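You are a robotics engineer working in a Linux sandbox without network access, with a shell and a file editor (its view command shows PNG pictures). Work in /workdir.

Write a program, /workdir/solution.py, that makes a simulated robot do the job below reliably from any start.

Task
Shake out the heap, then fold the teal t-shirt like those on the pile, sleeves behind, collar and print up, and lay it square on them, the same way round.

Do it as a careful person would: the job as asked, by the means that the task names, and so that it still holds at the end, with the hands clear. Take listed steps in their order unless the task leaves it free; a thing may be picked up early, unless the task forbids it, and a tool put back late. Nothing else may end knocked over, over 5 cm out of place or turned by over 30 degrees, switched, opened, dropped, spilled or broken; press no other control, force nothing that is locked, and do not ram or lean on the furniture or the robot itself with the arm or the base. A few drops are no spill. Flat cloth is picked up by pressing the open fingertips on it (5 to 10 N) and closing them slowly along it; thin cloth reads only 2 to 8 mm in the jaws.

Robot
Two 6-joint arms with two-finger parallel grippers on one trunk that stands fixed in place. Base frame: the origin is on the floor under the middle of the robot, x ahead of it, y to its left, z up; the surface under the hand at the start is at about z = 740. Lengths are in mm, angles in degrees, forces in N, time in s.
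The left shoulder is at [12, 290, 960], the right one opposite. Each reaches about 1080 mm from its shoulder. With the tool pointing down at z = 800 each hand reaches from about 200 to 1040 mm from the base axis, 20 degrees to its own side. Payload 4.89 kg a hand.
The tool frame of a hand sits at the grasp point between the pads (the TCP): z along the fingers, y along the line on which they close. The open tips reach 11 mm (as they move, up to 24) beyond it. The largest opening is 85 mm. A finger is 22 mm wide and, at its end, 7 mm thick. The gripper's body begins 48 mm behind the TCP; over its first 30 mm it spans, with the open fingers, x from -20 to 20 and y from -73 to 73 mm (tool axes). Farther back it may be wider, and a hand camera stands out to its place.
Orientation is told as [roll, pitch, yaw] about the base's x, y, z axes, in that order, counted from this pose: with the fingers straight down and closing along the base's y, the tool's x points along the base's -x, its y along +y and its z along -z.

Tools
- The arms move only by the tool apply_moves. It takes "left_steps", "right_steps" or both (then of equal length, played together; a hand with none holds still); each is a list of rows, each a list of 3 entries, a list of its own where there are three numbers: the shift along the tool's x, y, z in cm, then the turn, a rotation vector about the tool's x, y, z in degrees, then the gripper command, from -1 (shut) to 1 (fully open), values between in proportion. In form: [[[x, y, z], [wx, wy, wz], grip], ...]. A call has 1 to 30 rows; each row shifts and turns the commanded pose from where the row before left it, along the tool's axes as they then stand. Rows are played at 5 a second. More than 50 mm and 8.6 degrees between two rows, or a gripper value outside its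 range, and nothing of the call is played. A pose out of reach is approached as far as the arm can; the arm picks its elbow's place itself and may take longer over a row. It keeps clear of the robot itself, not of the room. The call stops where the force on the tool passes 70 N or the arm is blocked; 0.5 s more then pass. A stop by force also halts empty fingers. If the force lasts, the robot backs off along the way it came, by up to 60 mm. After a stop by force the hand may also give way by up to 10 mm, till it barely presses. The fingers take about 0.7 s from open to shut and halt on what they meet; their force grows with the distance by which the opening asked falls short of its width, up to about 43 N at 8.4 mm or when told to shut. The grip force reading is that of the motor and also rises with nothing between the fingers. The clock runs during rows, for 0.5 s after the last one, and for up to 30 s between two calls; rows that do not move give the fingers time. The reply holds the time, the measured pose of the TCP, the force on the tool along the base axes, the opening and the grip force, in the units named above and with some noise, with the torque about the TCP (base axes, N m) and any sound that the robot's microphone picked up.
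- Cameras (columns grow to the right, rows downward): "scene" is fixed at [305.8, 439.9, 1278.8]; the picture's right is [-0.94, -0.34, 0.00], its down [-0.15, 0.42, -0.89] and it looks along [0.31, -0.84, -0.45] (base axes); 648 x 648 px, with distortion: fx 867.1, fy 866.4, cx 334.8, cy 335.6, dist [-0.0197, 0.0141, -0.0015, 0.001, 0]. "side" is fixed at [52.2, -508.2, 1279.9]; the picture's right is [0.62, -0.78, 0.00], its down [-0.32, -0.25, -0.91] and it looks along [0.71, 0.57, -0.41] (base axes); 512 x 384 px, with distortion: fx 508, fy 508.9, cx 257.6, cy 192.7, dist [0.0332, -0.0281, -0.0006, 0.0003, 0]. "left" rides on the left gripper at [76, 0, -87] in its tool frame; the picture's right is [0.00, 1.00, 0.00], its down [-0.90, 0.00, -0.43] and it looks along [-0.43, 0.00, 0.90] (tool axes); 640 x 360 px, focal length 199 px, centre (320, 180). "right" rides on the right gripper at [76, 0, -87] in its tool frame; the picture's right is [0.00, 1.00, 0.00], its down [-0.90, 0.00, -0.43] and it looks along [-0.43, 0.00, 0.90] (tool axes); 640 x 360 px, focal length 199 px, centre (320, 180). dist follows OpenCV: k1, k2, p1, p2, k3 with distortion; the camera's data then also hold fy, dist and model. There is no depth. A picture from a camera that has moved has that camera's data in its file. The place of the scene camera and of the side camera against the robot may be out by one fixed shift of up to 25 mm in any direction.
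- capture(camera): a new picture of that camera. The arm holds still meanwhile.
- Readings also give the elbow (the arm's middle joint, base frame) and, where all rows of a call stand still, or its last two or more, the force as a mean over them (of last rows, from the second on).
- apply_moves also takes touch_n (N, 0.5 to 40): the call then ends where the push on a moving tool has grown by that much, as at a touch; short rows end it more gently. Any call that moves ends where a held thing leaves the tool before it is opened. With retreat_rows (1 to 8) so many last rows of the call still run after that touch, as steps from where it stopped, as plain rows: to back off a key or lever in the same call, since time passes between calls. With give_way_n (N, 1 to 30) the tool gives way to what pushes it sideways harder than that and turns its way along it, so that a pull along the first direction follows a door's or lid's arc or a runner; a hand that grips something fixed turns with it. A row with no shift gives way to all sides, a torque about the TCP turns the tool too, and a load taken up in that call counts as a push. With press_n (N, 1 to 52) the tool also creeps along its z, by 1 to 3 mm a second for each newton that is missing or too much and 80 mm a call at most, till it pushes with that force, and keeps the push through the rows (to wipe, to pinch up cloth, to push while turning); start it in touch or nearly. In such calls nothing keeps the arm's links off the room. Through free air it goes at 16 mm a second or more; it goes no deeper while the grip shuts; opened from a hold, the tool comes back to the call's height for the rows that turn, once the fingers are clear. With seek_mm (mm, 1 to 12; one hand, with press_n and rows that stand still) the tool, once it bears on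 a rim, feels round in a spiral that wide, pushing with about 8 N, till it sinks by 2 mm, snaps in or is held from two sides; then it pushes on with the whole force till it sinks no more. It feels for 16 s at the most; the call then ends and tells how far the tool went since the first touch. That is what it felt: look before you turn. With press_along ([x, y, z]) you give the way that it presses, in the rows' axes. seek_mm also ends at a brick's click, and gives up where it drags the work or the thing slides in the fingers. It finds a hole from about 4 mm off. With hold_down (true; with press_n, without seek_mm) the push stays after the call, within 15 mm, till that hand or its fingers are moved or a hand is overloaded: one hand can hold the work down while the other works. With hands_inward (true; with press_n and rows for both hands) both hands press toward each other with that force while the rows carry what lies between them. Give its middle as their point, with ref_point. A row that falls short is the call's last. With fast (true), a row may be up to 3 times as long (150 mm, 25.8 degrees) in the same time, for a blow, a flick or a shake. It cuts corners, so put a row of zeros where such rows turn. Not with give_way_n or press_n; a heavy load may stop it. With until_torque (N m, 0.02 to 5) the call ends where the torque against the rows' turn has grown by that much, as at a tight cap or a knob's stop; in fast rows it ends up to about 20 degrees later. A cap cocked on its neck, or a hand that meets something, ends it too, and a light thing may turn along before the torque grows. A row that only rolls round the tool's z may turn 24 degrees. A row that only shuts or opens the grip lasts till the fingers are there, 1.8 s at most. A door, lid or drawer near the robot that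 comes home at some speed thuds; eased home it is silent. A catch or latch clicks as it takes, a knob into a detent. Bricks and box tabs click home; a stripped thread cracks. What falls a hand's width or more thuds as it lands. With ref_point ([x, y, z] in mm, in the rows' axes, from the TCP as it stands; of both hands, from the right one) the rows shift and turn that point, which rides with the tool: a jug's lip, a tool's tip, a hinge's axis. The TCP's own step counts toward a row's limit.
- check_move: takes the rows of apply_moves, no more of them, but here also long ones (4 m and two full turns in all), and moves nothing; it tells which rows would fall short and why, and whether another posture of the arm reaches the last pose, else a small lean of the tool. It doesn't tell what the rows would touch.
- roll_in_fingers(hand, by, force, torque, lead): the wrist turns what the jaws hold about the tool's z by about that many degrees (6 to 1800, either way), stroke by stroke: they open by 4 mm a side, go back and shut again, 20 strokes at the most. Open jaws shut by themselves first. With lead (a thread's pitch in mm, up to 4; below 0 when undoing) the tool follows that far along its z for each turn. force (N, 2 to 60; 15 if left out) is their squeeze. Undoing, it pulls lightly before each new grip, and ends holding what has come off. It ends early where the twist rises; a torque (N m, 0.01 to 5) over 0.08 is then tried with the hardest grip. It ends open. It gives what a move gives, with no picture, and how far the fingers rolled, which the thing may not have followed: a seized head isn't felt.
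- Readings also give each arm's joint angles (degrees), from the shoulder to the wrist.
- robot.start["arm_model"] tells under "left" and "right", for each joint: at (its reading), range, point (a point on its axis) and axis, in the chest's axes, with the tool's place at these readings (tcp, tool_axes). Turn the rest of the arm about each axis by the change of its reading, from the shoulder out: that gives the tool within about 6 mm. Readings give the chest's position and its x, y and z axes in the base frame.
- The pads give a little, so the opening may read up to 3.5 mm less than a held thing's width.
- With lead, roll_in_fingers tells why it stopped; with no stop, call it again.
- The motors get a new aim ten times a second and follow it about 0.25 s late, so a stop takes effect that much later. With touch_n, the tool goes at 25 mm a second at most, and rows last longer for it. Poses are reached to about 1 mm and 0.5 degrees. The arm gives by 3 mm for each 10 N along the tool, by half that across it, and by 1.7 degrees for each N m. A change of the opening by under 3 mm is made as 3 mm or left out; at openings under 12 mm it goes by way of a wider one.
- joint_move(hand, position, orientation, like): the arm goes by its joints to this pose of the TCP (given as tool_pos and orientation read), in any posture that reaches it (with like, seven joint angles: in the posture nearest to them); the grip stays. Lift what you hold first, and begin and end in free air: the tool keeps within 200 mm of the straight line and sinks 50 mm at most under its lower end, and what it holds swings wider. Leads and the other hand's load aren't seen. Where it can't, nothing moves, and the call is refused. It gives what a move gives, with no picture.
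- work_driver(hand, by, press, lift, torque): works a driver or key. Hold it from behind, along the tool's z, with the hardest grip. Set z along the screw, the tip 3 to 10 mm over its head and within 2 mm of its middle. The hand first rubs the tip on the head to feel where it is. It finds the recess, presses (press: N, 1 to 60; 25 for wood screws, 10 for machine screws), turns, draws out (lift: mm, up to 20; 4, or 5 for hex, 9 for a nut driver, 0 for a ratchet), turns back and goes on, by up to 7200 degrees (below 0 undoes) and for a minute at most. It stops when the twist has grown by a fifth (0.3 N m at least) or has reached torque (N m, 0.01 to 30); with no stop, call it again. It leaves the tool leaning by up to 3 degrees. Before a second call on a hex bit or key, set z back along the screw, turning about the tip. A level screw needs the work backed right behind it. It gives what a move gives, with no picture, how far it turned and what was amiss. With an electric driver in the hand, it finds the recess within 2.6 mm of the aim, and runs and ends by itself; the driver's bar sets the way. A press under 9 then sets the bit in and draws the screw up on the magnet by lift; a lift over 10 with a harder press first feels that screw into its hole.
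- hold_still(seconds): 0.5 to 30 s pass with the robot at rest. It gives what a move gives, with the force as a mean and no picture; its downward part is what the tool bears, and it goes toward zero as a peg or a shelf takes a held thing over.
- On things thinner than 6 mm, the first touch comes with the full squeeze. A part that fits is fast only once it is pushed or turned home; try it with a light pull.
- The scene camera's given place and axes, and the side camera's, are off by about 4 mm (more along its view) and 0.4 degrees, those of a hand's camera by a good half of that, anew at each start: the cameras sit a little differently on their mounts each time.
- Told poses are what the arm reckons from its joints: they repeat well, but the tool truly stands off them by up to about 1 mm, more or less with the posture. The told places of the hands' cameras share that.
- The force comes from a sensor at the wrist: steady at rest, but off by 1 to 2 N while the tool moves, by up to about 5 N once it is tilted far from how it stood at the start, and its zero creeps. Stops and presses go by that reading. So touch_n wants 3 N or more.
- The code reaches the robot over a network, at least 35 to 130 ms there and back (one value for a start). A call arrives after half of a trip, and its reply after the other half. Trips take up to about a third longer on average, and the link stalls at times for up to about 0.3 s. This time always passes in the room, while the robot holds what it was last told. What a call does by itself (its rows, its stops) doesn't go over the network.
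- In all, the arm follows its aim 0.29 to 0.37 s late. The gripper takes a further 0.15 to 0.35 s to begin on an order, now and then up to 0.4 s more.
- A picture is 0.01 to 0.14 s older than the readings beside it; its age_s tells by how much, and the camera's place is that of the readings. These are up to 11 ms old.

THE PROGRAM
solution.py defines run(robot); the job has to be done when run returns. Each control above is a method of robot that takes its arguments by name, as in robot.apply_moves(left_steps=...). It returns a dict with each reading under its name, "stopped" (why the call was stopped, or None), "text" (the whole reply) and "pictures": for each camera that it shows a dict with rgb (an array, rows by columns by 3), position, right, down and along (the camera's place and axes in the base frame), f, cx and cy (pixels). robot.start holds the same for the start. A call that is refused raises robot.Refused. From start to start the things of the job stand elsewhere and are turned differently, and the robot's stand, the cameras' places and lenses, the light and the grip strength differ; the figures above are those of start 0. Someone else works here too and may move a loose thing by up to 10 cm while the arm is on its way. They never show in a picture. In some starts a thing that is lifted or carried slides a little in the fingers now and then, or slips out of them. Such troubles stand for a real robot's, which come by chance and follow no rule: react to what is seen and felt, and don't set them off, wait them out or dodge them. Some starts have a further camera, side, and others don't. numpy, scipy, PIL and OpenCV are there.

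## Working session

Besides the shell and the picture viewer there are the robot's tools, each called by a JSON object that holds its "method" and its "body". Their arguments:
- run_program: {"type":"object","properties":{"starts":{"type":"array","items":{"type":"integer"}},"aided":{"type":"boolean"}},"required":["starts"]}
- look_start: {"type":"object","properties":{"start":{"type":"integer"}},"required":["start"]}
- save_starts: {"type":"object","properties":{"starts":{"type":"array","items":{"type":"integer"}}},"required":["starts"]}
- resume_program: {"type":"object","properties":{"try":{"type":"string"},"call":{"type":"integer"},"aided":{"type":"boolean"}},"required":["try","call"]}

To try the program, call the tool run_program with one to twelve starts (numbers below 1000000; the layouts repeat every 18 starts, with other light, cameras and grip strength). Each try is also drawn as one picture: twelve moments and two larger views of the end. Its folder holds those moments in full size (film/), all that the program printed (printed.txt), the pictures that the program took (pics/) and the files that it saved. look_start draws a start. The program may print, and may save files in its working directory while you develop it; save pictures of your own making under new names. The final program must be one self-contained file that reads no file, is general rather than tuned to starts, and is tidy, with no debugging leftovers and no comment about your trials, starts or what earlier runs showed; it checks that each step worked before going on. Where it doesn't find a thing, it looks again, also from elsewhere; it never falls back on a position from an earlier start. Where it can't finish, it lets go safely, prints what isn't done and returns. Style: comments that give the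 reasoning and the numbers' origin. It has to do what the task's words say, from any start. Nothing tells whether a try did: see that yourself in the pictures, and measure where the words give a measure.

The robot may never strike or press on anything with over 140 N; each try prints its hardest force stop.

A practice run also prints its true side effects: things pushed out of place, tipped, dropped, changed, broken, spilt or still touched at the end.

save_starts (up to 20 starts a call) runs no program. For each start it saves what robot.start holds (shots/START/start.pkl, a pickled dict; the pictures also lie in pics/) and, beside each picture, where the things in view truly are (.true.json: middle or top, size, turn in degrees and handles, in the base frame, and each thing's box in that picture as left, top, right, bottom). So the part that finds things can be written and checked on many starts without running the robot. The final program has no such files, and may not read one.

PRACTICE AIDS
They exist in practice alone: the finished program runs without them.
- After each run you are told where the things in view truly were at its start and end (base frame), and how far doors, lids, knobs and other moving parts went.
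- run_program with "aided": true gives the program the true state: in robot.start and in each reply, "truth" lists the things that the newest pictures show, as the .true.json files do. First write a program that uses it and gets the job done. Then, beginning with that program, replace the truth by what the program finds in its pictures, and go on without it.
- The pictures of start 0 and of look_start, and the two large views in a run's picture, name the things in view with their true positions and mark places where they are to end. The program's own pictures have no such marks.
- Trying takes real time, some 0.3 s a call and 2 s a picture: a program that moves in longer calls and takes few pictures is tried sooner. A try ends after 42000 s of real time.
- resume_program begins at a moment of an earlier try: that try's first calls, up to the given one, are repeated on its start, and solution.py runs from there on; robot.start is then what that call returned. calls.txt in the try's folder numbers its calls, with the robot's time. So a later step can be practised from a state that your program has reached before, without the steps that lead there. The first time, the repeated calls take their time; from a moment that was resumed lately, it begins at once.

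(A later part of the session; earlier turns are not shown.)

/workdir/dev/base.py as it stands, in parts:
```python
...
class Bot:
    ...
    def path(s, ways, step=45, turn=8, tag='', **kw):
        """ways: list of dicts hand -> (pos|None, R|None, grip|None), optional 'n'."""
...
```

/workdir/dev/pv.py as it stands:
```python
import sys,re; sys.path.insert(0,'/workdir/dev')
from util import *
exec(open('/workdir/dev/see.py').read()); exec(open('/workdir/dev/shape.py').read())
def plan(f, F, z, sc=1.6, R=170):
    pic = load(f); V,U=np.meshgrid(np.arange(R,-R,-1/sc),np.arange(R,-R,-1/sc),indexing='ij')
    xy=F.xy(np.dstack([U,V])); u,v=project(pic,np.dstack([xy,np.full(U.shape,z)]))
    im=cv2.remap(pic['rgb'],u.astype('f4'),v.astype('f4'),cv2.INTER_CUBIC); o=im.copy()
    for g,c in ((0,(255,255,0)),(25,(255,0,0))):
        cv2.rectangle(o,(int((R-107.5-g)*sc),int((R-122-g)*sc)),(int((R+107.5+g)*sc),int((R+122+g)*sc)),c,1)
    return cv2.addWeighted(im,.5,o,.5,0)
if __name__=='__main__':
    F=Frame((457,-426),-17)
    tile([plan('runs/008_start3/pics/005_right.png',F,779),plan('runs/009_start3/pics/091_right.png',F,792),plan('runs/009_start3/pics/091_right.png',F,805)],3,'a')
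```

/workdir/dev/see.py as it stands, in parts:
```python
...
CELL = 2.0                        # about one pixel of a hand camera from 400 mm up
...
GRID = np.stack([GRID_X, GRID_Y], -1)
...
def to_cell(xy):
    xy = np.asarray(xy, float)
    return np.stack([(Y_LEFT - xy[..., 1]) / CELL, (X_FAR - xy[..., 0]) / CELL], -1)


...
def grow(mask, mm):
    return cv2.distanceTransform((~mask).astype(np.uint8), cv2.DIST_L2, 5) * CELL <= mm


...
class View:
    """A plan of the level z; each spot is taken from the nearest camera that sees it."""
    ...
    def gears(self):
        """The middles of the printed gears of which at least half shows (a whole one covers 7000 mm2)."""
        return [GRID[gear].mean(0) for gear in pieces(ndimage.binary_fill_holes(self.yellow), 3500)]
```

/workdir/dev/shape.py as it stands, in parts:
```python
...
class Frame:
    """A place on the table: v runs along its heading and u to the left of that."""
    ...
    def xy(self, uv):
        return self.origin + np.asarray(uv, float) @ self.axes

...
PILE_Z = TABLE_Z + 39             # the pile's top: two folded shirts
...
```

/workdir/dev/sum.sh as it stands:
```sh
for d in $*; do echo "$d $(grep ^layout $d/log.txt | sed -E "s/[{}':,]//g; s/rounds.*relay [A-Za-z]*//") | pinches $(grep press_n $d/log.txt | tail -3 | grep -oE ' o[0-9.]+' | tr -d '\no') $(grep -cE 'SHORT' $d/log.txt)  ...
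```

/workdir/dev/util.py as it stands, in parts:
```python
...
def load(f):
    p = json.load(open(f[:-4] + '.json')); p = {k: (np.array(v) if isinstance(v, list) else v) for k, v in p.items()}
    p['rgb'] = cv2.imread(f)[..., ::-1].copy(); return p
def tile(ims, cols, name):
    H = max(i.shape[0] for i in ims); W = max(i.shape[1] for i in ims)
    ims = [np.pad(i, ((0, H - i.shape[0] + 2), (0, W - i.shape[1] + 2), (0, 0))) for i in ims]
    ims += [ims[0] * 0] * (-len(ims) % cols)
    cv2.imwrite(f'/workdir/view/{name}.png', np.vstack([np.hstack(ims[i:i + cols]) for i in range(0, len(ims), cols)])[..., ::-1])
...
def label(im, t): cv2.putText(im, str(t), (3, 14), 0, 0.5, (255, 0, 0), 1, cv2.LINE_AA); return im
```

```bash
cd /workdir; sh dev/sum.sh runs/022_*; python3 dev/tr2.py runs/022_*; python3 dev/ev2.py 6 runs/022_*; grep -v truth runs/022_start107/log.txt | cut -c1-230 | tail -50
```

```text
runs/022_start102 layout 12  more 0 hemw 160 | pinches  4.3 3.2 3.2 2.9 8.4 4.9 0 
    top 819 0 neck [ 10 240 ] gear off [4 6 ] shift 6 out [8 3 ] 
runs/022_start103 layout 13  more 6 hemw 160 | pinches  4.7 5.7 4.4 3.6 8.1 6.0 0 
    top 817 0 neck [  6 242 ] gear off [ 4 11 ] shift 11 out [13 4 ] 
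runs/022_start104 layout 14  more 6 hemw 160 | pinches  4.3 5.6 4.0 4.9 8.5 7.6 0 
    top 817 0 neck [-12 238 ] gear off [-2 3 ] shift 4 out [2 4 ] 
runs/022_start105 layout 15  more 0 hemw 170 | pinches  2.9 2.3 4.3 4.3 5.9 7.2 0 
    top 816 0 neck [ -7 240 ] gear off [-2 -0 ] shift 2 out [-2 2 ] 
runs/022_start106 layout 16  more 6 hemw 170 | pinches  3.2 4.3 3.2 4.7 7.9 6.1 0 
    top 823 0 neck [ 12 224 ] gear off [  1 -14 ] shift 14 out [-0 7 ] 
runs/022_start107 layout 17  more 0 hemw 160 | pinches  3.5 0.0 4.0 0.0 4.4 1.1 0 EMPTY EMPTY EMPTY TROUBLE the fingers closed on nothing 

runs/022_start91 layout 1  more 0 hemw 170 | pinches  2.9 3.6 3.6 3.2 7.6 6.5 0 
    top 819 0 neck [  9 235 ] gear off [7 3 ] shift 7 out [2 7 ] 
runs/022_start94 layout 4  more 6 hemw 170 | pinches  4.3 3.9 8.2 6.6 7.4 7.0 0 
    top 821 0 neck [  8 222 ] gear off [12 20 ] shift 20 out [19 6 ]     top 817 0 neck [  9 230 ] gear off [1 3 ] shift 9 out [10 3 ] 
runs/022_start95 layout 5  more 0 hemw 160 | pinches  3.7 3.1 3.7 4.1 9.5 7.5 0 
    top 818 0 neck [  4 232 ] gear off [ 2 -2 ] shift 4 out [1 2 ] 
runs/022_start96 layout 6  more 0 hemw 170 | pinches  4.0 5.2 3.2 3.6 6.4 5.2 0 
    top 820 0 neck [  7 242 ] gear off [3 7 ] shift 7 out [3 6 ] 
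runs/022_start98 layout 8  more 6 hemw 160 | pinches  3.6 4.8 3.6 4.1 7.1 6.9 0 
    top 814 0 neck [ -1 238 ] gear off [-0 3 ] shift 10 out [10 3 ] 
runs/022_start99 layout 9  more 6 hemw 170 | pinches  3.1 4.5 4.5 3.6 8.1 6.7 0 
    top 819 0 neck [-10 238 ] gear off [-7 5 ] shift 7 out [2 5 ] 
022_start102   159 -170    3 |   22  -13    1 |  100 -107   97  -99   81  -88 |   -3  -14   -1 |   28  -93    4 |
022_start103   155 -171    6 |   12  -20    3 |   99 -101   96  -94   84  -76 |    0  -16   -1 |   47  -94    6 |
022_start104   150 -165    1 |   25  -14   -2 |   98 -100   95  -93   87  -75 |    6  -25   -1 |   40  -52  -12 |
022_start105   176 -170    2 |    9  -22   -2 |   99 -111   95 -105   87  -99 |    5  -22    0 |   40  -67  -12 |
022_start106   169 -174   -2 |   19  -19   -9 |  104 -102  101  -95   92  -84 |   11  -12   -0 |   34  -49   10 |
022_start91    164 -173    1 |   26  -45   -1 |   94 -109   89 -101   82  -90 |   43  -33    3 |   34  -46    8 |
022_start94    144 -177   12 |    5  -63   13 |  102 -102   96 -102   74  -86 |   12  -62   14 |   63  -98   11 |
022_start95    170 -174    2 |   16  -18    1 |   93 -105   89  -99   80  -84 |    8  -13    6 |   32  -46    1 |
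022_start96    163 -169   -1 |   25  -41   -4 |   96 -108   95  -99   91  -87 |    0  -41   -4 |   66  -83    5 |
022_start98    146 -171    2 |   35  -16    1 |  102 -102   95  -98   74  -89 |   14   -9    1 |   42  -85   -4 |
022_start99    169 -173    2 |   37  -33    1 |  102 -102  101  -97   89  -85 |    5  -25    2 |   53  -64  -13 |
mean           161 -171    3 |   21  -28    0 |   99 -104   95  -98   84  -86 |    9  -25    2 |   44  -71    0 |
  [    8] t=5.3   | l [400, 541, 1121] [0, 0, 0] F[0.2, -0.4, 0.0] o85.1 | r [641, -293, 1080] [0, 5, 0] F[0.7, -0.2, -0.2] o85.1
  [   10] t=7.5   | l [400, 541, 1121] [0, 0, 0] F[0.2, 0.0, -0.1] o85.1 | r [710, 21, 1030] [0, 5, 0] F[1.2, -0.6, -0.6] o85.1
  pic right t=7.5 [[[744, -47, 741], [707, 13, 741], [761, 119, 741], [773, 34, 741]], [755, 29, 816]] 0.17 843.0
  [   12] t=8.7   | l [400, 539, 1120] [0, 0, 0] F[0.2, -0.1, -0.3] o85.1 | r [710, 21, 1030] [0, 5, 0] F[0.7, -0.3, -0.5] o85.1
  [   82] t=12.3   | l [400, 539, 1120] [0, 0, 0] F[0.2, 0.2, 0.1] o85.1 | r [739, 114, 741] [0, 0, 92] F[0.6, 0.0, 0.3] o54.8
  [  257] t=15.3 {'press_n': 7.0}  | l [400, 539, 1120] [0, 0, 0] F[-0.1, 0.1, -0.1] o85.1 | r [741, 114, 743] [0, 0, 92] F[1.8, 0.2, 7.6] o6.4
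  [  417] t=17.8   | l [400, 539, 1120] [0, 0, 0] F[-0.3, 0.2, -0.3] o85.1 | r [516, 180, 1286] [-3, -16, 60] F[0.0, 0.3, -2.0] o6.4
  [  517] t=19.7   | l [400, 540, 1120] [0, 0, 0] F[-0.7, -0.3, 0.1] o85.1 | r [516, 180, 1286] [-3, -15, 61] F[-0.5, 0.4, -1.6] o6.4
  [  739] t=23.8   | l [400, 540, 1120] [0, 0, 0] F[-0.3, 0.0, -0.1] o85.1 | r [935, -23, 769] [-8, -9, 60] F[-0.4, 0.5, -0.6] o6.4
  [  875] t=26.2   | l [550, 146, 1130] [0, 5, 0] F[-0.3, -0.1, -0.5] o85.1 | r [935, -23, 769] [-8, -9, 60] F[-0.3, 0.2, -0.6] o6.4
  pic left t=26.2 [[[543, 178, 742], [695, 56, 742], [942, -15, 768], [559, 89, 741]], [768, 7, 745]] 0.38 805.0
strip length 436.9370938229072
  [  998] t=28.6   | l [552, 147, 742] [0, 0, -24] F[0.1, -0.2, 0.7] o55.2 | r [935, -23, 769] [-8, -9, 60] F[-0.4, 0.5, -0.7] o6.4
  [ 1206] t=31.9 {'press_n': 7.0}  | l [553, 146, 742] [0, 0, -24] F[1.1, 0.8, 6.3] o3.5 | r [935, -23, 769] [-8, -9, 60] F[-0.2, 0.2, -0.4] o6.4
  [ 1416] t=35.2   | l [816, 327, 1105] [0, 0, -90] F[-0.5, 0.1, -0.6] o3.5 | r [816, -95, 1109] [2, -5, -6] F[0.1, 0.7, -0.6] o6.4
  [ 1574] t=38.0   | l [817, 328, 1104] [0, 0, -90] F[0.1, -0.4, -0.4] o3.5 | r [816, -95, 1109] [2, -5, -6] F[-0.2, 0.6, -0.4] o6.4
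  [ 1761] t=42.2   | l [505, 327, 757] [0, 0, -90] F[-0.2, -0.1, 0.0] o3.5 | r [506, -96, 756] [0, 0, -6] F[1.0, 0.0, 0.1] o6.4
  [ 1813] t=43.7   | l [506, 327, 817] [0, 0, -90] F[0.0, -0.3, 0.1] o30.4 | r [505, -96, 816] [0, 0, -6] F[0.3, 0.2, -0.7] o30.4
  [ 1827] t=45.4   | l [642, 256, 1149] [0, 5, 0] F[-0.6, -0.4, 0.2] o85.1 | r [641, -25, 1151] [0, 4, 0] F[0.2, 0.0, -0.6] o84.7
  pic left t=45.4 [[[513, 359, 743], [711, 87, 755], [514, -116, 746], [811, 170, 747]], [646, -62, 742]] 0.51 781.0
  pic right t=45.4 [[[513, 359, 743], [711, 87, 755], [514, -116, 746], [811, 170, 747]], [646, -62, 742]] 0.51 781.0
free [654. -80.] 123 0.34 spill 0.00 collar:0.8/1.0 shoulder:0.6/0.9 sleeve:0.1/1.0 side:0.0/0.1 hem:0.0/0.0 printed False
  [ 1878] t=49.5   | l [730, 45, 743] [0, 0, -57] F[-1.1, 0.2, -0.3] o44.9 | r [505, -102, 743] [0, 0, 124] F[0.6, 0.3, 0.3] o45.1
  [ 2147] t=55.6 {'press_n': 7.0}  | l [730, 45, 742] [0, 0, -57] F[-2.7, -1.2, 6.1] o6.8 | r [505, -102, 742] [0, 0, 124] F[1.3, 1.7, 6.5] o5.9
  [ 2290] t=58.5   | l [416, 250, 1287] [0, 0, 0] F[0.0, -0.1, -1.0] o3.5 | r [416, -17, 1287] [0, 0, -180] F[-0.5, 0.5, -0.6] o5.3
  [ 2410] t=61.3   | l [417, 250, 1288] [0, 0, 0] F[0.1, -0.4, -0.7] o3.5 | r [418, -17, 1286] [0, 0, -180] F[0.1, 0.6, -0.8] o5.3
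  [ 2532] t=64.1   | l [386, 250, 1235] [0, 0, 0] F[0.0, 0.3, -0.5] o3.5 | r [385, -18, 1236] [0, 0, -179] F[0.7, 0.0, -0.6] o5.3
  [ 2710] t=67.9   | l [920, 251, 749] [0, 0, 1] F[-0.7, -0.5, -0.4] o3.5 | r [921, -20, 749] [-3, 9, 180] F[0.0, 0.3, -0.4] o5.3
  [ 2768] t=69.2   | l [921, 251, 744] [0, 0, 0] F[-0.4, -0.4, 1.7] o3.5 | r [921, -20, 744] [-3, 8, -180] F[-0.1, 0.7, 0.7] o5.3
  [ 2839] t=71.5   | l [920, 271, 804] [0, 0, 0] F[-0.1, -0.6, -0.3] o40.5 | r [922, -40, 804] [-2, 8, -180] F[-0.5, 0.6, -0.4] o40.5
  [ 2862] t=74.5   | l [671, 258, 1150] [0, 5, 0] F[-0.5, -0.4, -0.4] o85.1 | r [671, -25, 1150] [0, 5, 0] F[0.8, -0.3, -0.2] o85.1
  pic left t=74.5 [[[493, 208, 742], [642, -51, 741], [955, -65, 762], [822, 261, 741]], [901, 149, 742]] 0.74 775.0
  pic right t=74.5 [[[493, 208, 742], [642, -51, 741], [955, -65, 762], [822, 261, 741]], [901, 149, 742]] 0.74 775.0
free [1006.  216.] -159 0.36 spill 0.00 collar:0.0/0.0 shoulder:0.0/0.0 sleeve:0.0/0.2 side:0.5/0.6 hem:0.7/0.9 printed True
prior [1006.  217.] -159 0.36 spill 0.00 collar:0.0/0.0 shoulder:0.0/0.0 sleeve:0.0/0.2 side:0.5/0.6 hem:0.7/0.9
  [ 2880] t=77.3   | l [518, 196, 742] [0, 0, 21] F[0.2, 0.1, 0.1] o45.1 | r [631, -100, 743] [0, 0, 21] F[0.0, 0.1, 0.5] o44.9
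  [ 2941] t=79.4 {'press_n': 7.0}  | l [519, 195, 742] [-1, 0, 21] F[1.9, -3.2, 6.8] o3.5 | r [632, -98, 742] [0, 0, 22] F[-1.5, 3.7, 7.6] o0.0
EMPTY
  [ 2998] t=81.4   | l [518, 196, 798] [1, 0, 22] F[-0.3, -0.6, -0.4] o29.7 | r [631, -100, 798] [0, 0, 22] F[-0.1, -0.3, -0.3] o29.9
  [ 3012] t=83.0   | l [523, 193, 742] [0, 0, 21] F[-0.4, 0.1, 0.6] o51.7 | r [636, -94, 741] [0, 0, 22] F[0.2, 0.3, 0.0] o50.8
  [ 3147] t=87.7 {'press_n': 7.0}  | l [525, 193, 742] [0, 0, 22] F[0.9, -1.7, 6.6] o4.0 | r [636, -93, 741] [0, -1, 21] F[-0.2, 1.2, 6.1] o0.0
EMPTY
  [ 3197] t=89.5   | l [523, 193, 798] [0, 0, 21] F[-0.3, 0.3, -0.8] o29.9 | r [637, -94, 797] [0, 0, 21] F[0.2, -0.1, -1.3] o29.9
  [ 3211] t=91.0   | l [530, 193, 740] [0, 0, 21] F[-0.7, -0.1, 0.5] o57.2 | r [639, -90, 741] [0, 0, 22] F[0.6, 0.2, 0.5] o56.8
  [ 3333] t=97.2 {'press_n': 7.0}  | l [531, 191, 742] [0, 0, 21] F[1.7, -3.3, 8.9] o4.4 | r [639, -88, 743] [0, 0, 21] F[0.2, 4.6, 6.4] o1.1
EMPTY
  [ 3375] t=99.3   | l [530, 192, 798] [0, 0, 22] F[-0.2, -0.2, -0.9] o30.4 | r [638, -90, 800] [0, 0, 21] F[-0.5, 0.1, -1.4] o29.9
TROUBLE the fingers closed on nothing
  [ 3378] t=100.6   | l [530, 192, 858] [0, 0, 21] F[0.0, -0.1, -0.9] o30.4 | r [638, -89, 860] [0, 0, 21] F[0.7, 0.2, -1.1] o29.9
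  [ 3379] t=101.8   | l [530, 192, 950] [0, 0, 22] F[-0.5, 0.0, -0.1] o30.4 | r [638, -90, 950] [0, 0, 21] F[0.4, -0.2, -0.2] o29.9
```

View /workdir/view/a.png

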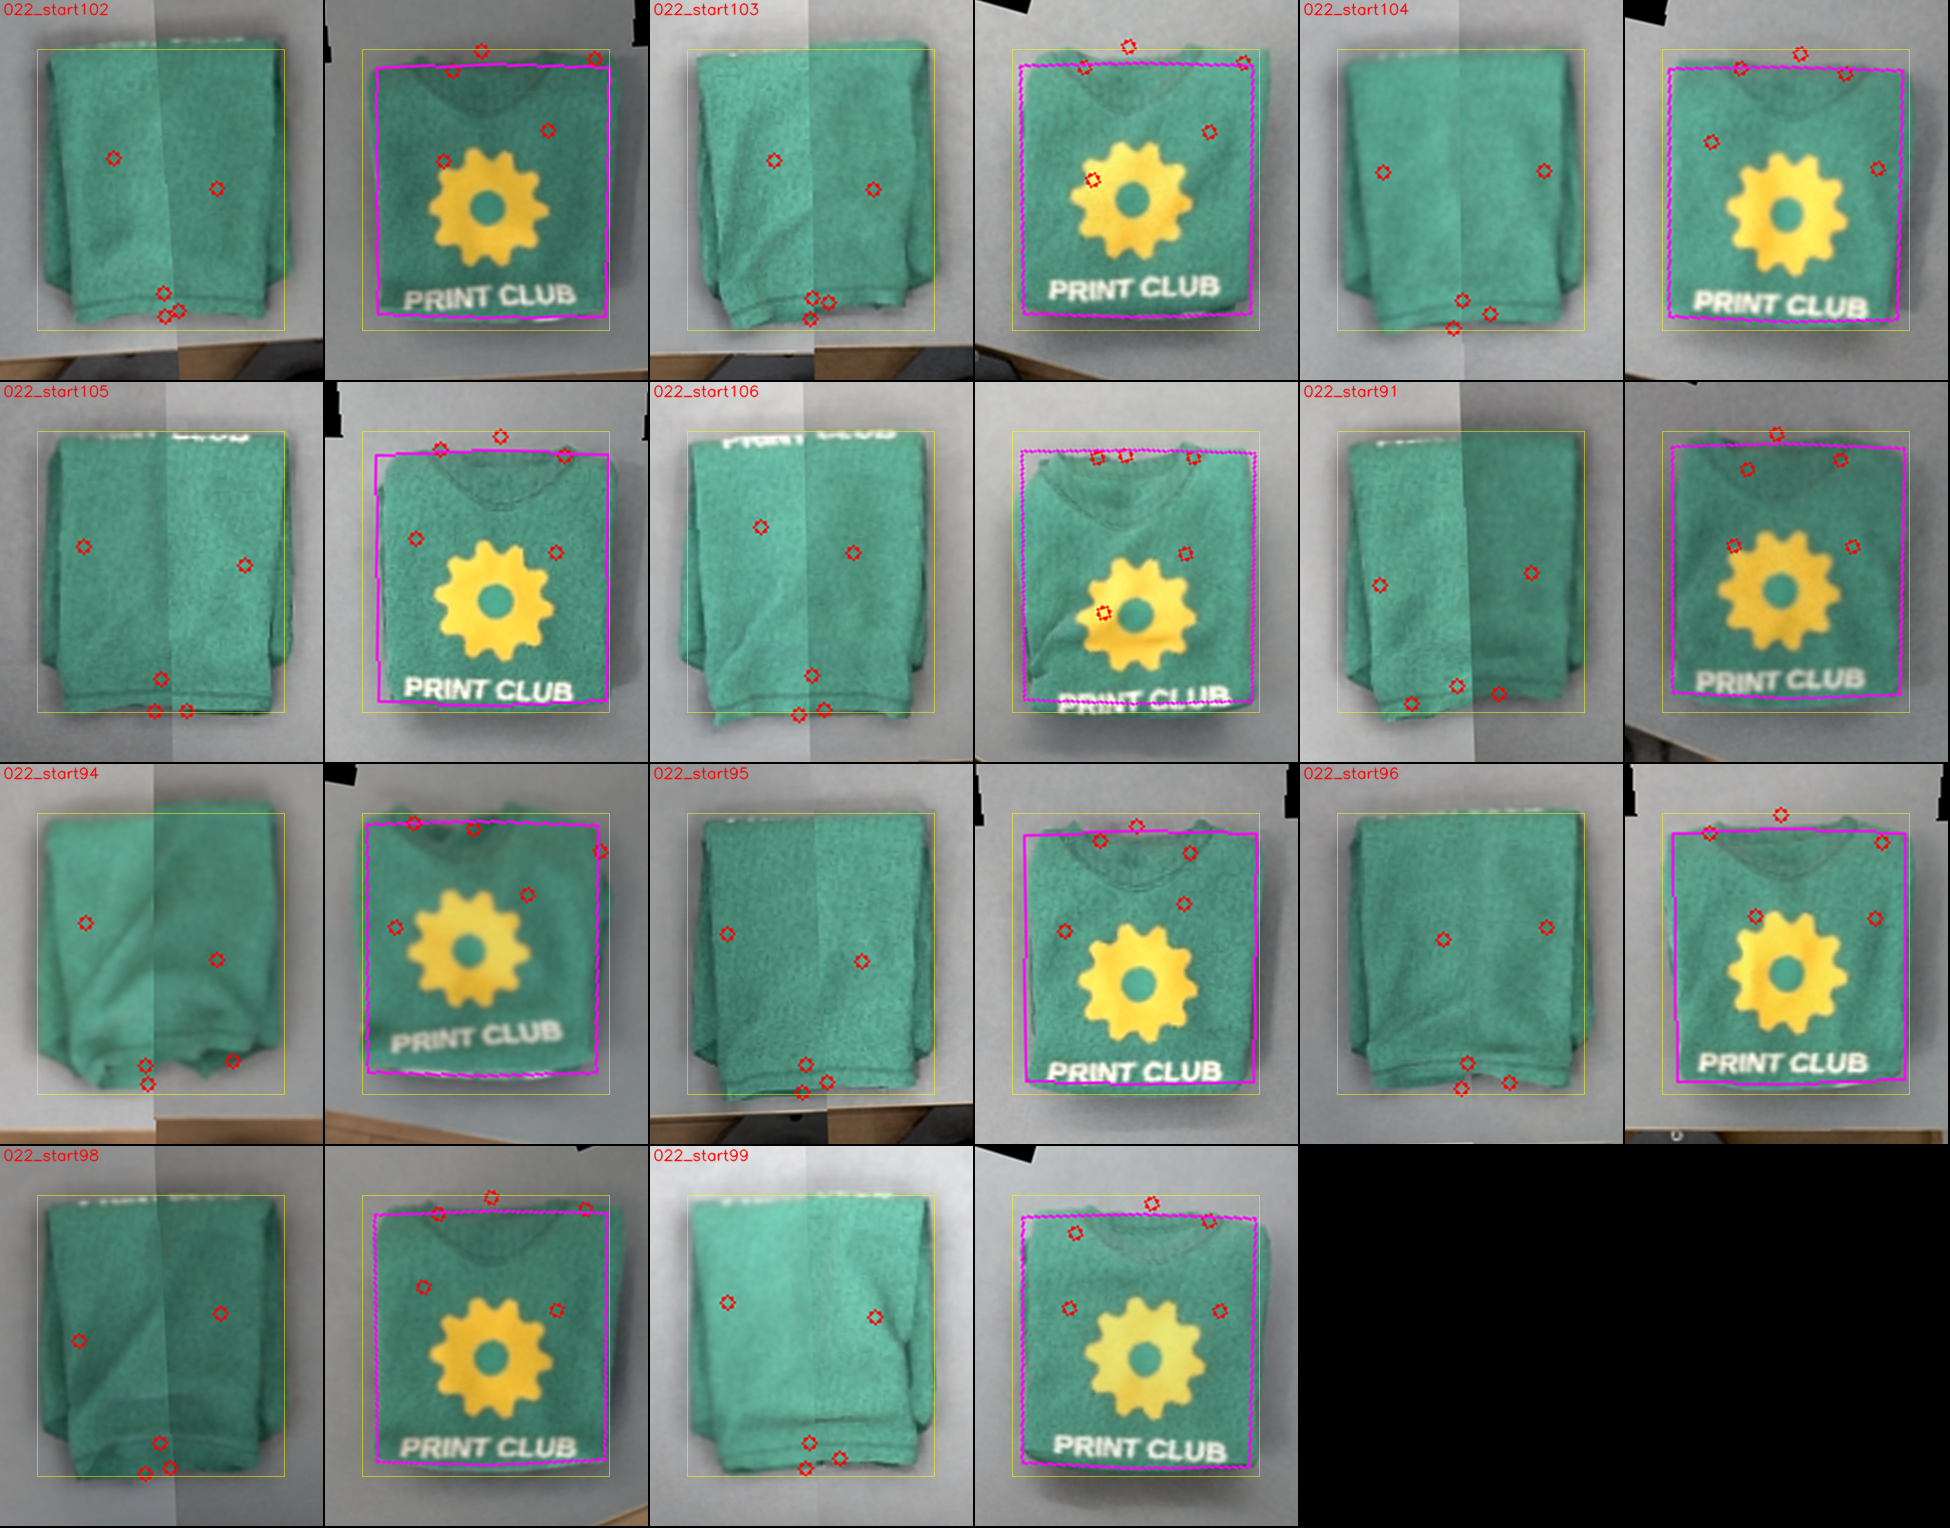

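```bash
cd /workdir; ls runs/022_start107 runs/022_start107/pics; cat dev/util.py dev/pv.py; python3 - <<'E'
import sys; sys.path.insert(0,'dev')
from pv import *
ims=[]
for f in sorted(glob.glob('runs/022_start107/v*.png')):
    im=cv2.imread(f)[...,::-1]; a=to_cell((1100,500)).astype(int); b=to_cell((380,-250)).astype(int)
    ims.append(label(cv2.resize(im[a[1]:b[1],a[0]:b[0]],None,fx=2,fy=2),f[-12:]))
tile(ims,2,'a')
E
```

```text
runs/022_start107:
calls.txt
film
film.png
log.txt
pics
printed.txt
solution.py
v01_look.png
v02_strip.png
v03_look.png
v04_look.png

runs/022_start107/pics:
000_left.json
000_left.png
000_right.json
000_right.png
000_scene.json
000_scene.png
000_side.json
000_side.png
002_left.json
002_left.png
003_right.json
003_right.png
005_right.json
005_right.png
009_right.json
009_right.png
020_left.json
020_left.png
031_left.json
031_left.png
032_right.json
032_right.png
047_left.json
047_left.png
048_right.json
048_right.png
import json, pickle, glob, os, numpy as np, cv2
def load(f):
    p = json.load(open(f[:-4] + '.json')); p = {k: (np.array(v) if isinstance(v, list) else v) for k, v in p.items()}
    p['rgb'] = cv2.imread(f)[..., ::-1].copy(); return p
def tile(ims, cols, name):
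    H = max(i.shape[0] for i in ims); W = max(i.shape[1] for i in ims)
    ims = [np.pad(i, ((0, H - i.shape[0] + 2), (0, W - i.shape[1] + 2), (0, 0))) for i in ims]
    ims += [ims[0] * 0] * (-len(ims) % cols)
    cv2.imwrite(f'/workdir/view/{name}.png', np.vstack([np.hstack(ims[i:i + cols]) for i in range(0, len(ims), cols)])[..., ::-1])
def outline(im, m, col):
    cs, _ = cv2.findContours(m.astype(np.uint8), cv2.RETR_LIST, cv2.CHAIN_APPROX_NONE); cv2.drawContours(im, cs, -1, col, 1)
def label(im, t): cv2.putText(im, str(t), (3, 14), 0, 0.5, (255, 0, 0), 1, cv2.LINE_AA); return im
import sys,re; sys.path.insert(0,'/workdir/dev')
from util import *
exec(open('/workdir/dev/see.py').read()); exec(open('/workdir/dev/shape.py').read())
def plan(f, F, z, sc=1.6, R=170):
    pic = load(f); V,U=np.meshgrid(np.arange(R,-R,-1/sc),np.arange(R,-R,-1/sc),indexing='ij')
    xy=F.xy(np.dstack([U,V])); u,v=project(pic,np.dstack([xy,np.full(U.shape,z)]))
    im=cv2.remap(pic['rgb'],u.astype('f4'),v.astype('f4'),cv2.INTER_CUBIC); o=im.copy()
    for g,c in ((0,(255,255,0)),(25,(255,0,0))):
        cv2.rectangle(o,(int((R-107.5-g)*sc),int((R-122-g)*sc)),(int((R+107.5+g)*sc),int((R+122+g)*sc)),c,1)
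    return cv2.addWeighted(im,.5,o,.5,0)
if __name__=='__main__':
    F=Frame((457,-426),-17)
    tile([plan('runs/008_start3/pics/005_right.png',F,779),plan('runs/009_start3/pics/091_right.png',F,792),plan('runs/009_start3/pics/091_right.png',F,805)],3,'a')
```

View /workdir/view/a.png

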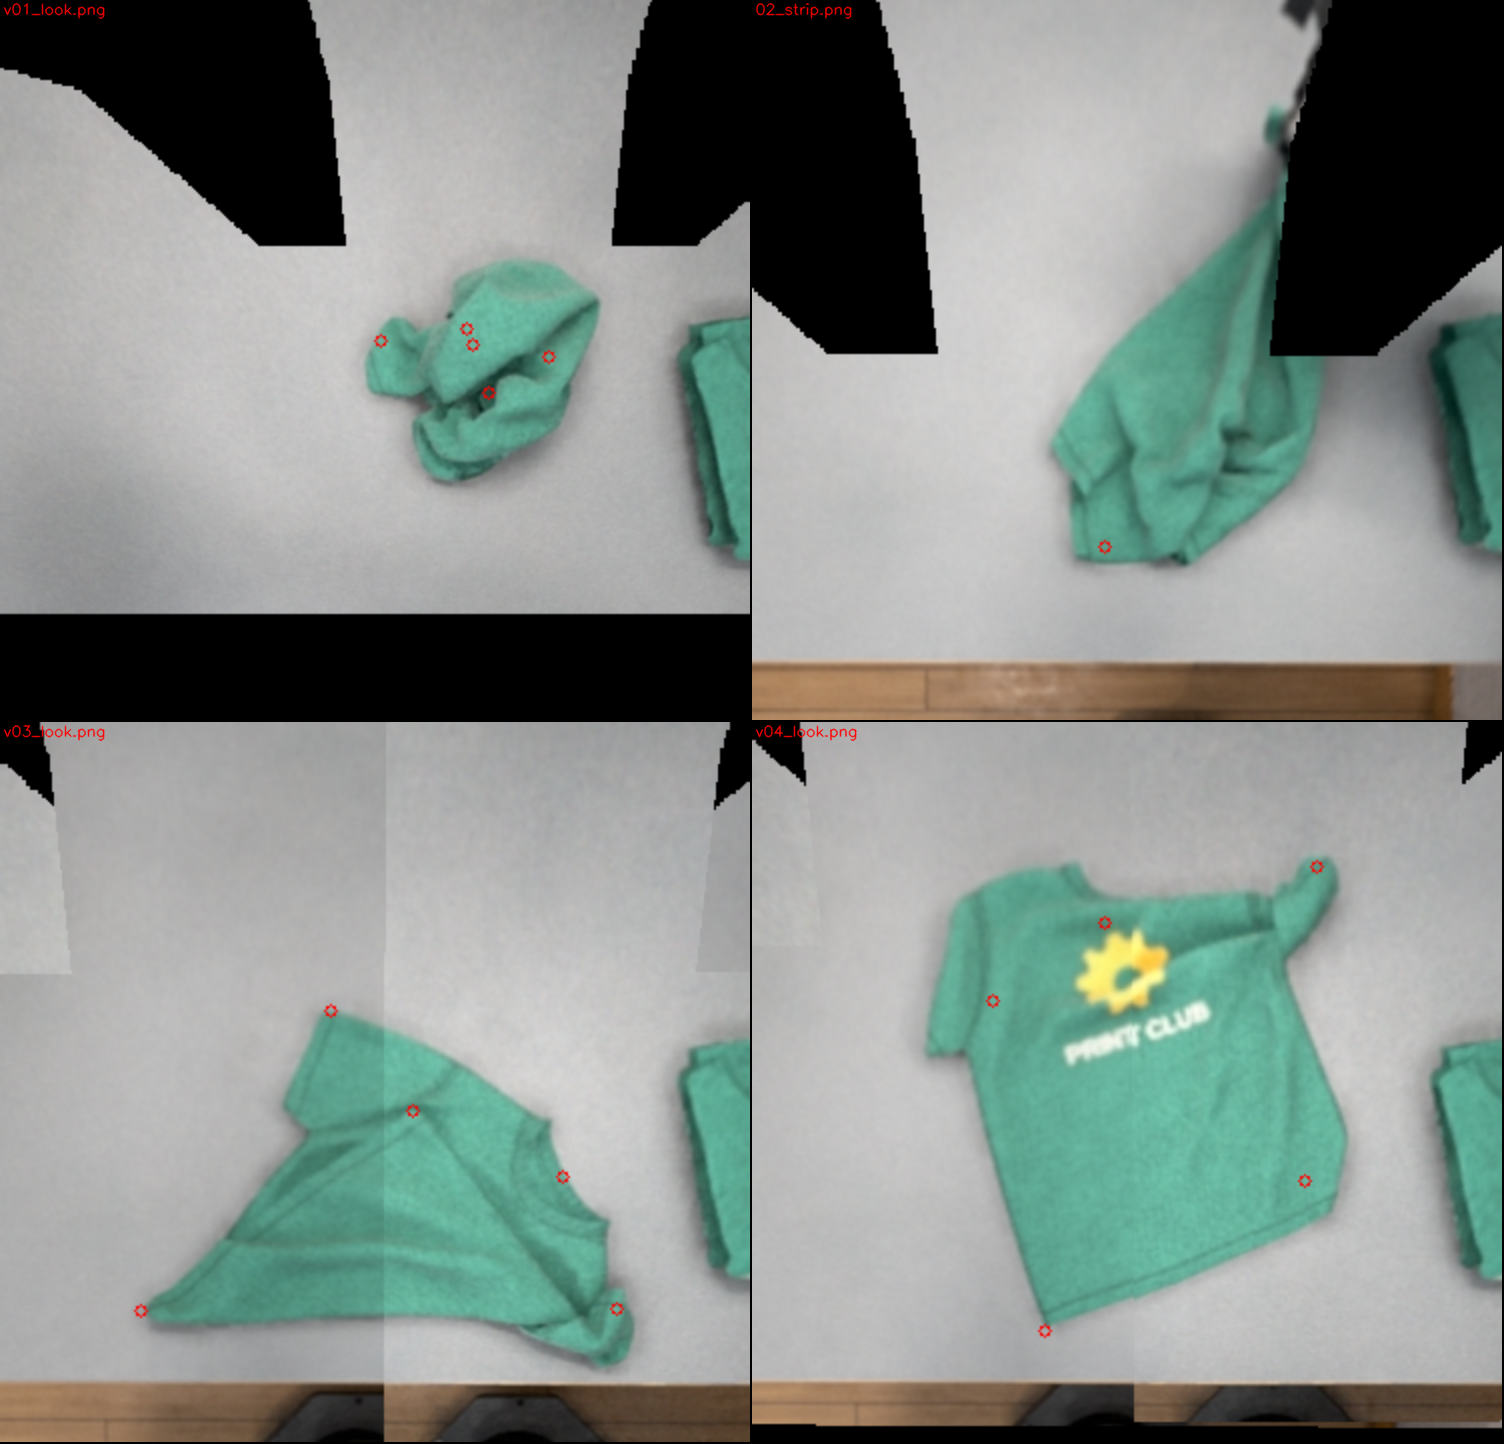

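```bash
cd /workdir; cat dev/hm2.py dev/hm.py; ls runs/022_start106/pics | tail -20; python3 - <<'E'
import sys; sys.path.insert(0,'dev')
from pv import *
ims=[]
for s in (106,103,104):
    fs=sorted(glob.glob(f'runs/022_start{s}/pics/*_right.png'))[-5:]
    for f in fs[:2]+fs[3:4]:
        ims.append(label(load(f)['rgb'],f[9:]))
tile(ims,3,'a')
E
```

```text
from hm import *
from multiprocessing import Pool
def one(d):
    log=open(d+'/log.txt').read(); n=len(re.findall('^end',log,re.M))
    if not n: return d
    m=re.findall(r"^pile \[\s*(\S+)\s+(\S+)\s*\] (\S+)",log,re.M)[-1]; F=Frame([float(m[0]),float(m[1])],float(m[2])+1.5)
    sc=sorted(glob.glob(d+'/pics/*_scene.png'))[2::2]; r=sorted(glob.glob(d+'/pics/*_right.png')); out=d[5:].ljust(13)
    for s in sc:
        k=len([x for x in r if x<s]); f=r[k-1:k+2]; h,_=height(f,F,R=120,sc=0.75,zs=np.arange(775,840,1.5))
        V,U=np.meshgrid(np.arange(120,-120,-1/.75),np.arange(120,-120,-1/.75),indexing='ij')
        view=View([load(f[0])],PILE_Z+20); g=pieces(ndimage.binary_fill_holes(view.yellow),3500)[0]; uv=F.uv(GRID[g]); c=uv.mean(0); w=np.sqrt(np.linalg.eigvalsh(np.cov(uv.T)))
        h=ndimage.median_filter(h,9); m=(abs(U-c[0])<80)&(V>c[1]-80)&(V<c[1]+85)&(np.hypot(U-c[0],V-c[1])>62); z=h[m]
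        out+=f' | med {np.median(z):.0f} p5-95 {np.ptp(np.percentile(z,[5,95])):4.1f} gear {area(g):.0f} {w[0]/w[1]:.3f}'
    return out
with Pool(8) as p: print('\n'.join(p.map(one,sys.argv[1:])))
import sys,re; sys.path.insert(0,'/workdir/dev')
from pv import *
def height(files,F,R=160,sc=1.0,zs=np.arange(738,845,1.5)):
    pics=[load(f) for f in files]; V,U=np.meshgrid(np.arange(R,-R,-1/sc),np.arange(R,-R,-1/sc),indexing='ij'); xy=F.xy(np.dstack([U,V])); S=[]
    G=[cv2.cvtColor(p['rgb'],cv2.COLOR_RGB2GRAY).astype('f4') for p in pics]; G=[cv2.GaussianBlur(g,(0,0),0.6)-cv2.GaussianBlur(g,(0,0),3) for g in G]
    B=lambda a:cv2.GaussianBlur(a,(0,0),7*sc)
    for z in zs:
        W=[]
        for p,g in zip(pics,G):
            u,v=project(p,np.dstack([xy,np.full(U.shape,z)])); w=cv2.remap(g,u.astype('f4'),v.astype('f4'),cv2.INTER_CUBIC); W.append(w/np.sqrt(cv2.GaussianBlur(w*w,(0,0),4*sc)+1))
        S.append(sum(B(a*b) for i,a in enumerate(W) for b in W[:i]))
    S=np.array(S); return zs[S.argmax(0)],S.max(0)
if __name__=='__main__':
  ims=[]
  for d in sys.argv[2:]:
    log=open(d+'/log.txt').read(); m=re.findall(r"^pile \[\s*(\S+)\s+(\S+)\s*\] (\S+) \S+ truth (\[.*?\]|None) (\S+)",log,re.M)[-1]
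    F=Frame(eval(m[3])[:2],float(m[4])+90) if m[3]!='None' else Frame([float(m[0]),float(m[1])],float(m[2])+1)
    r=sorted(glob.glob(d+'/pics/*_right.png')); k=int(os.environ.get('K',0)); r=r[len(r)-3-k:len(r)-k]
    h,s=height(r,F); im=cv2.applyColorMap(((h-770)*255/60).clip(0,255).astype('u1'),cv2.COLORMAP_TURBO)[...,::-1].copy()
    ims+=[label(plan(r[0],F,800,1.0,160),d[5:]),im]
    print(d,'u=0:',h[60:280:20,160].round(),' v=0:',h[160,70:260:20].round())
  tile(ims,int(sys.argv[1]),'a')
088_left.json
088_left.png
089_right.json
089_right.png
095_right.json
095_right.png
096_scene.json
096_scene.png
098_left.json
098_left.png
099_right.json
099_right.png
104_right.json
104_right.png
105_scene.json
105_scene.png
107_right.json
107_right.png
109_right.json
109_right.png
```

View /workdir/view/a.png

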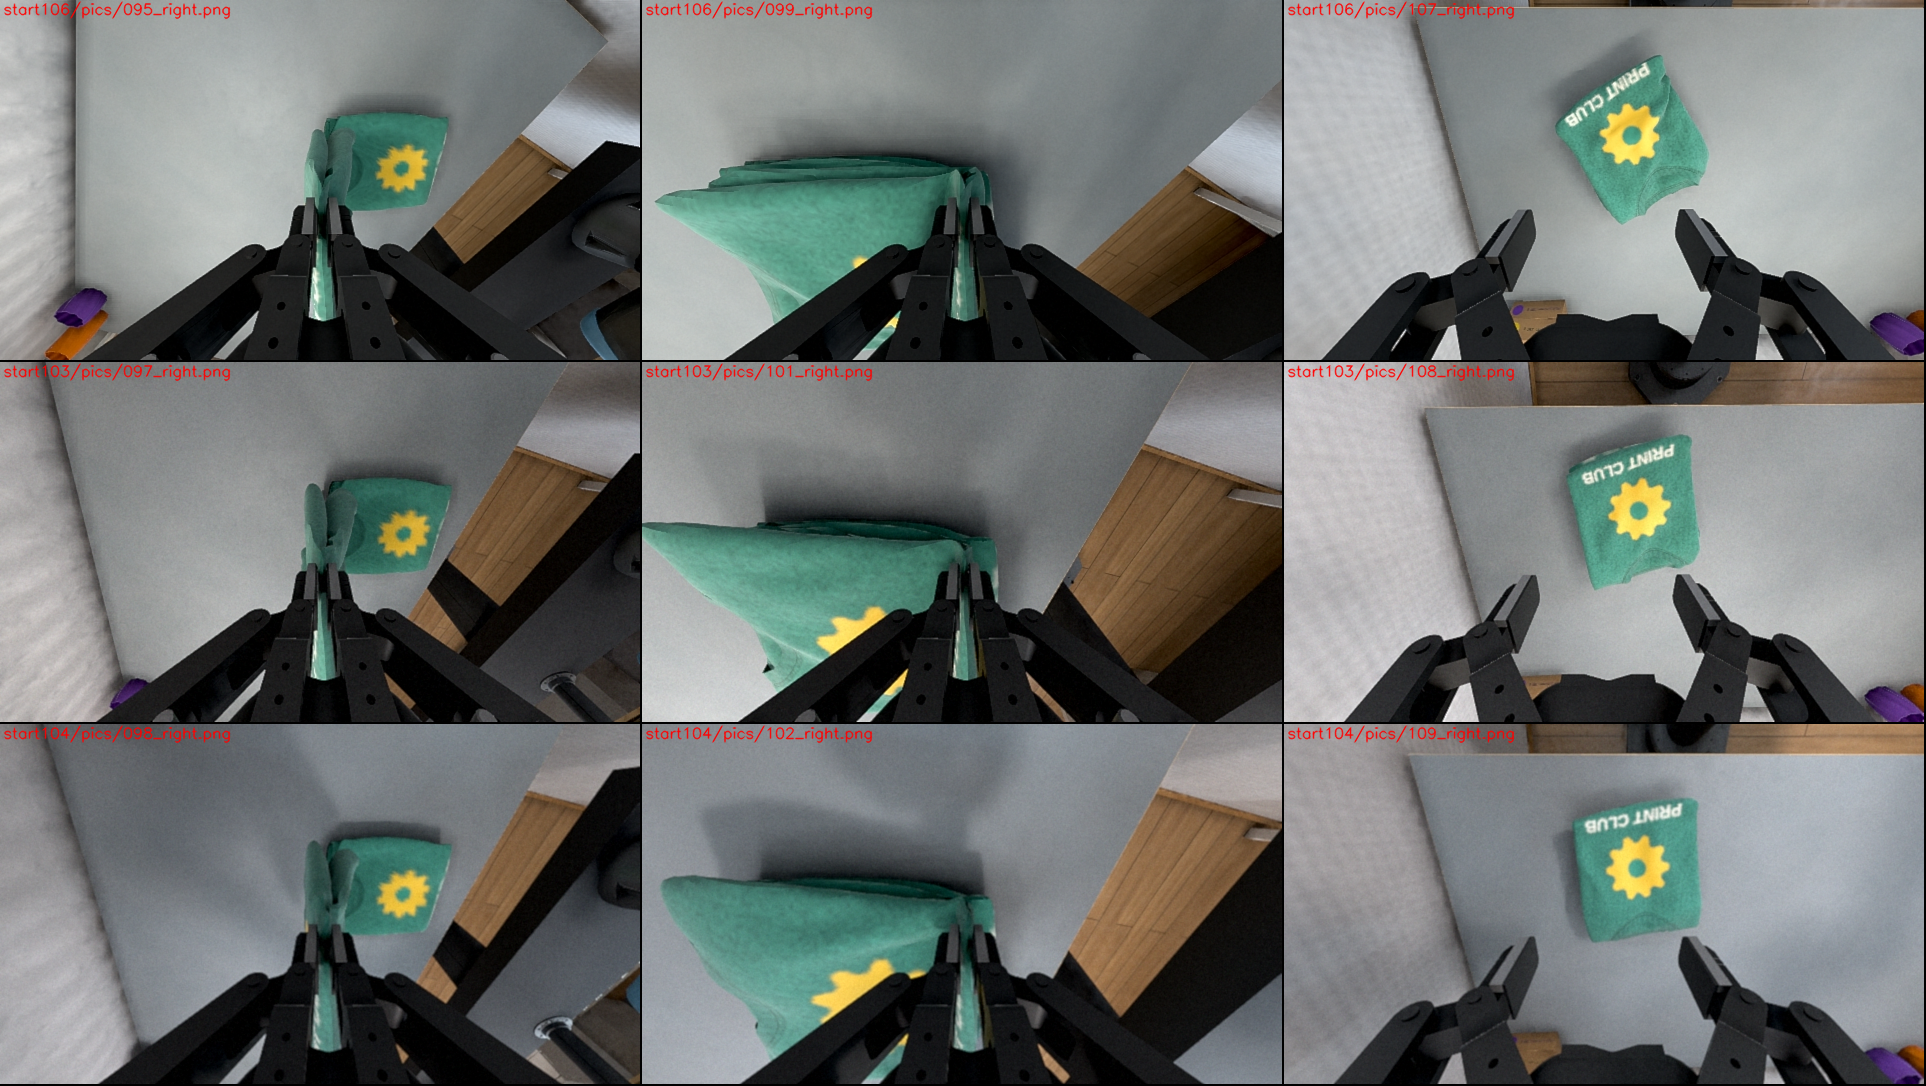

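```bash
cd /workdir; cat > dev/cr.py <<'E'
import sys,re; sys.path.insert(0,'/workdir/dev')
from pv import *
from multiprocessing import Pool
def ends(d):
    log=open(d+'/log.txt').read(); n=len(re.findall('^end',log,re.M))
    if not n: return []
    m=re.findall(r"^pile \[\s*(\S+)\s+(\S+)\s*\] (\S+)",log,re.M)[-1]; F=Frame([float(m[0]),float(m[1])],float(m[2])+1.5)
    out=[]
    r=sorted(glob.glob(d+'/pics/*_right.png')); P=[load(f) for f in r]
    for f,p,nx in zip(r,P,P[1:]):
        if abs(p['position'][2]-nx['position'][2]-60)<4 and abs(p['position'][1]-nx['position'][1]-60)<8: out.append((d[5:],f,F))
    return out
def one(x):
    name,f,F=x; view=View([load(f)],PILE_Z+20); g=min(view.gears(),key=lambda g:np.linalg.norm(g-F.origin)); G=Frame(g,F.angle)
    uv=G.uv(GRID); u,v=uv[...,0],uv[...,1]
    plain=(abs(u)<80)&(v>-55)&(v<85)&~grow(ndimage.binary_fill_holes(view.yellow),10)
    L=np.log(view.rgb[...,1]+1)
    def B(s): return cv2.GaussianBlur(L*plain,(0,0),s/CELL)/np.maximum(cv2.GaussianBlur(plain.astype('f4'),(0,0),s/CELL),1e-3)
    D=(B(3)-B(12))*plain
    val=np.sqrt((D[plain]**2).mean()), -np.percentile(D[plain],1)
    V,U=np.meshgrid(np.arange(150,-110,-1.),np.arange(115,-115,-1.),indexing='ij'); c=to_cell(G.xy(np.dstack([U,V]))).astype('f4')
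    im=cv2.remap(view.rgb.clip(0,255).astype('u1'),c[...,0],c[...,1],cv2.INTER_CUBIC)
    return val,label(im,f'{name[1:3]}_{name[9:]} {val[0]*100:.1f} {val[1]*100:.1f}')
if __name__=='__main__':
    X=[e for d in sys.argv[1:] for e in ends(d)]
    with Pool(8) as p: R=p.map(one,X)
    R.sort(key=lambda r:-r[0][0]); tile([r[1] for r in R],8,'a')
E
python3 dev/cr.py runs/016_* runs/021_* runs/022_*; cd dev; python3 hm2.py ../runs/022_*
```

```text
ns/022_start102 | med 802 p5-95 10.5 gear 7592 0.990
ns/022_start103 | med 800 p5-95 10.5 gear 7572 0.986
ns/022_start104 | med 811 p5-95 13.5 gear 7948 0.970
ns/022_start105 | med 805 p5-95 13.5 gear 7456 0.964
ns/022_start106 | med 808 p5-95 13.5 gear 7168 0.964
../runs/022_start107
ns/022_start91 | med 806 p5-95 13.5 gear 7928 0.991
ns/022_start94 | med 805 p5-95 13.5 gear 7780 0.969 | med 804 p5-95 12.0 gear 7528 0.965
ns/022_start95 | med 808 p5-95 15.0 gear 7536 0.994
ns/022_start96 | med 810 p5-95  7.5 gear 7772 0.952
ns/022_start98 | med 810 p5-95 10.5 gear 7896 0.983
ns/022_start99 | med 808 p5-95 13.5 gear 7628 0.977
```

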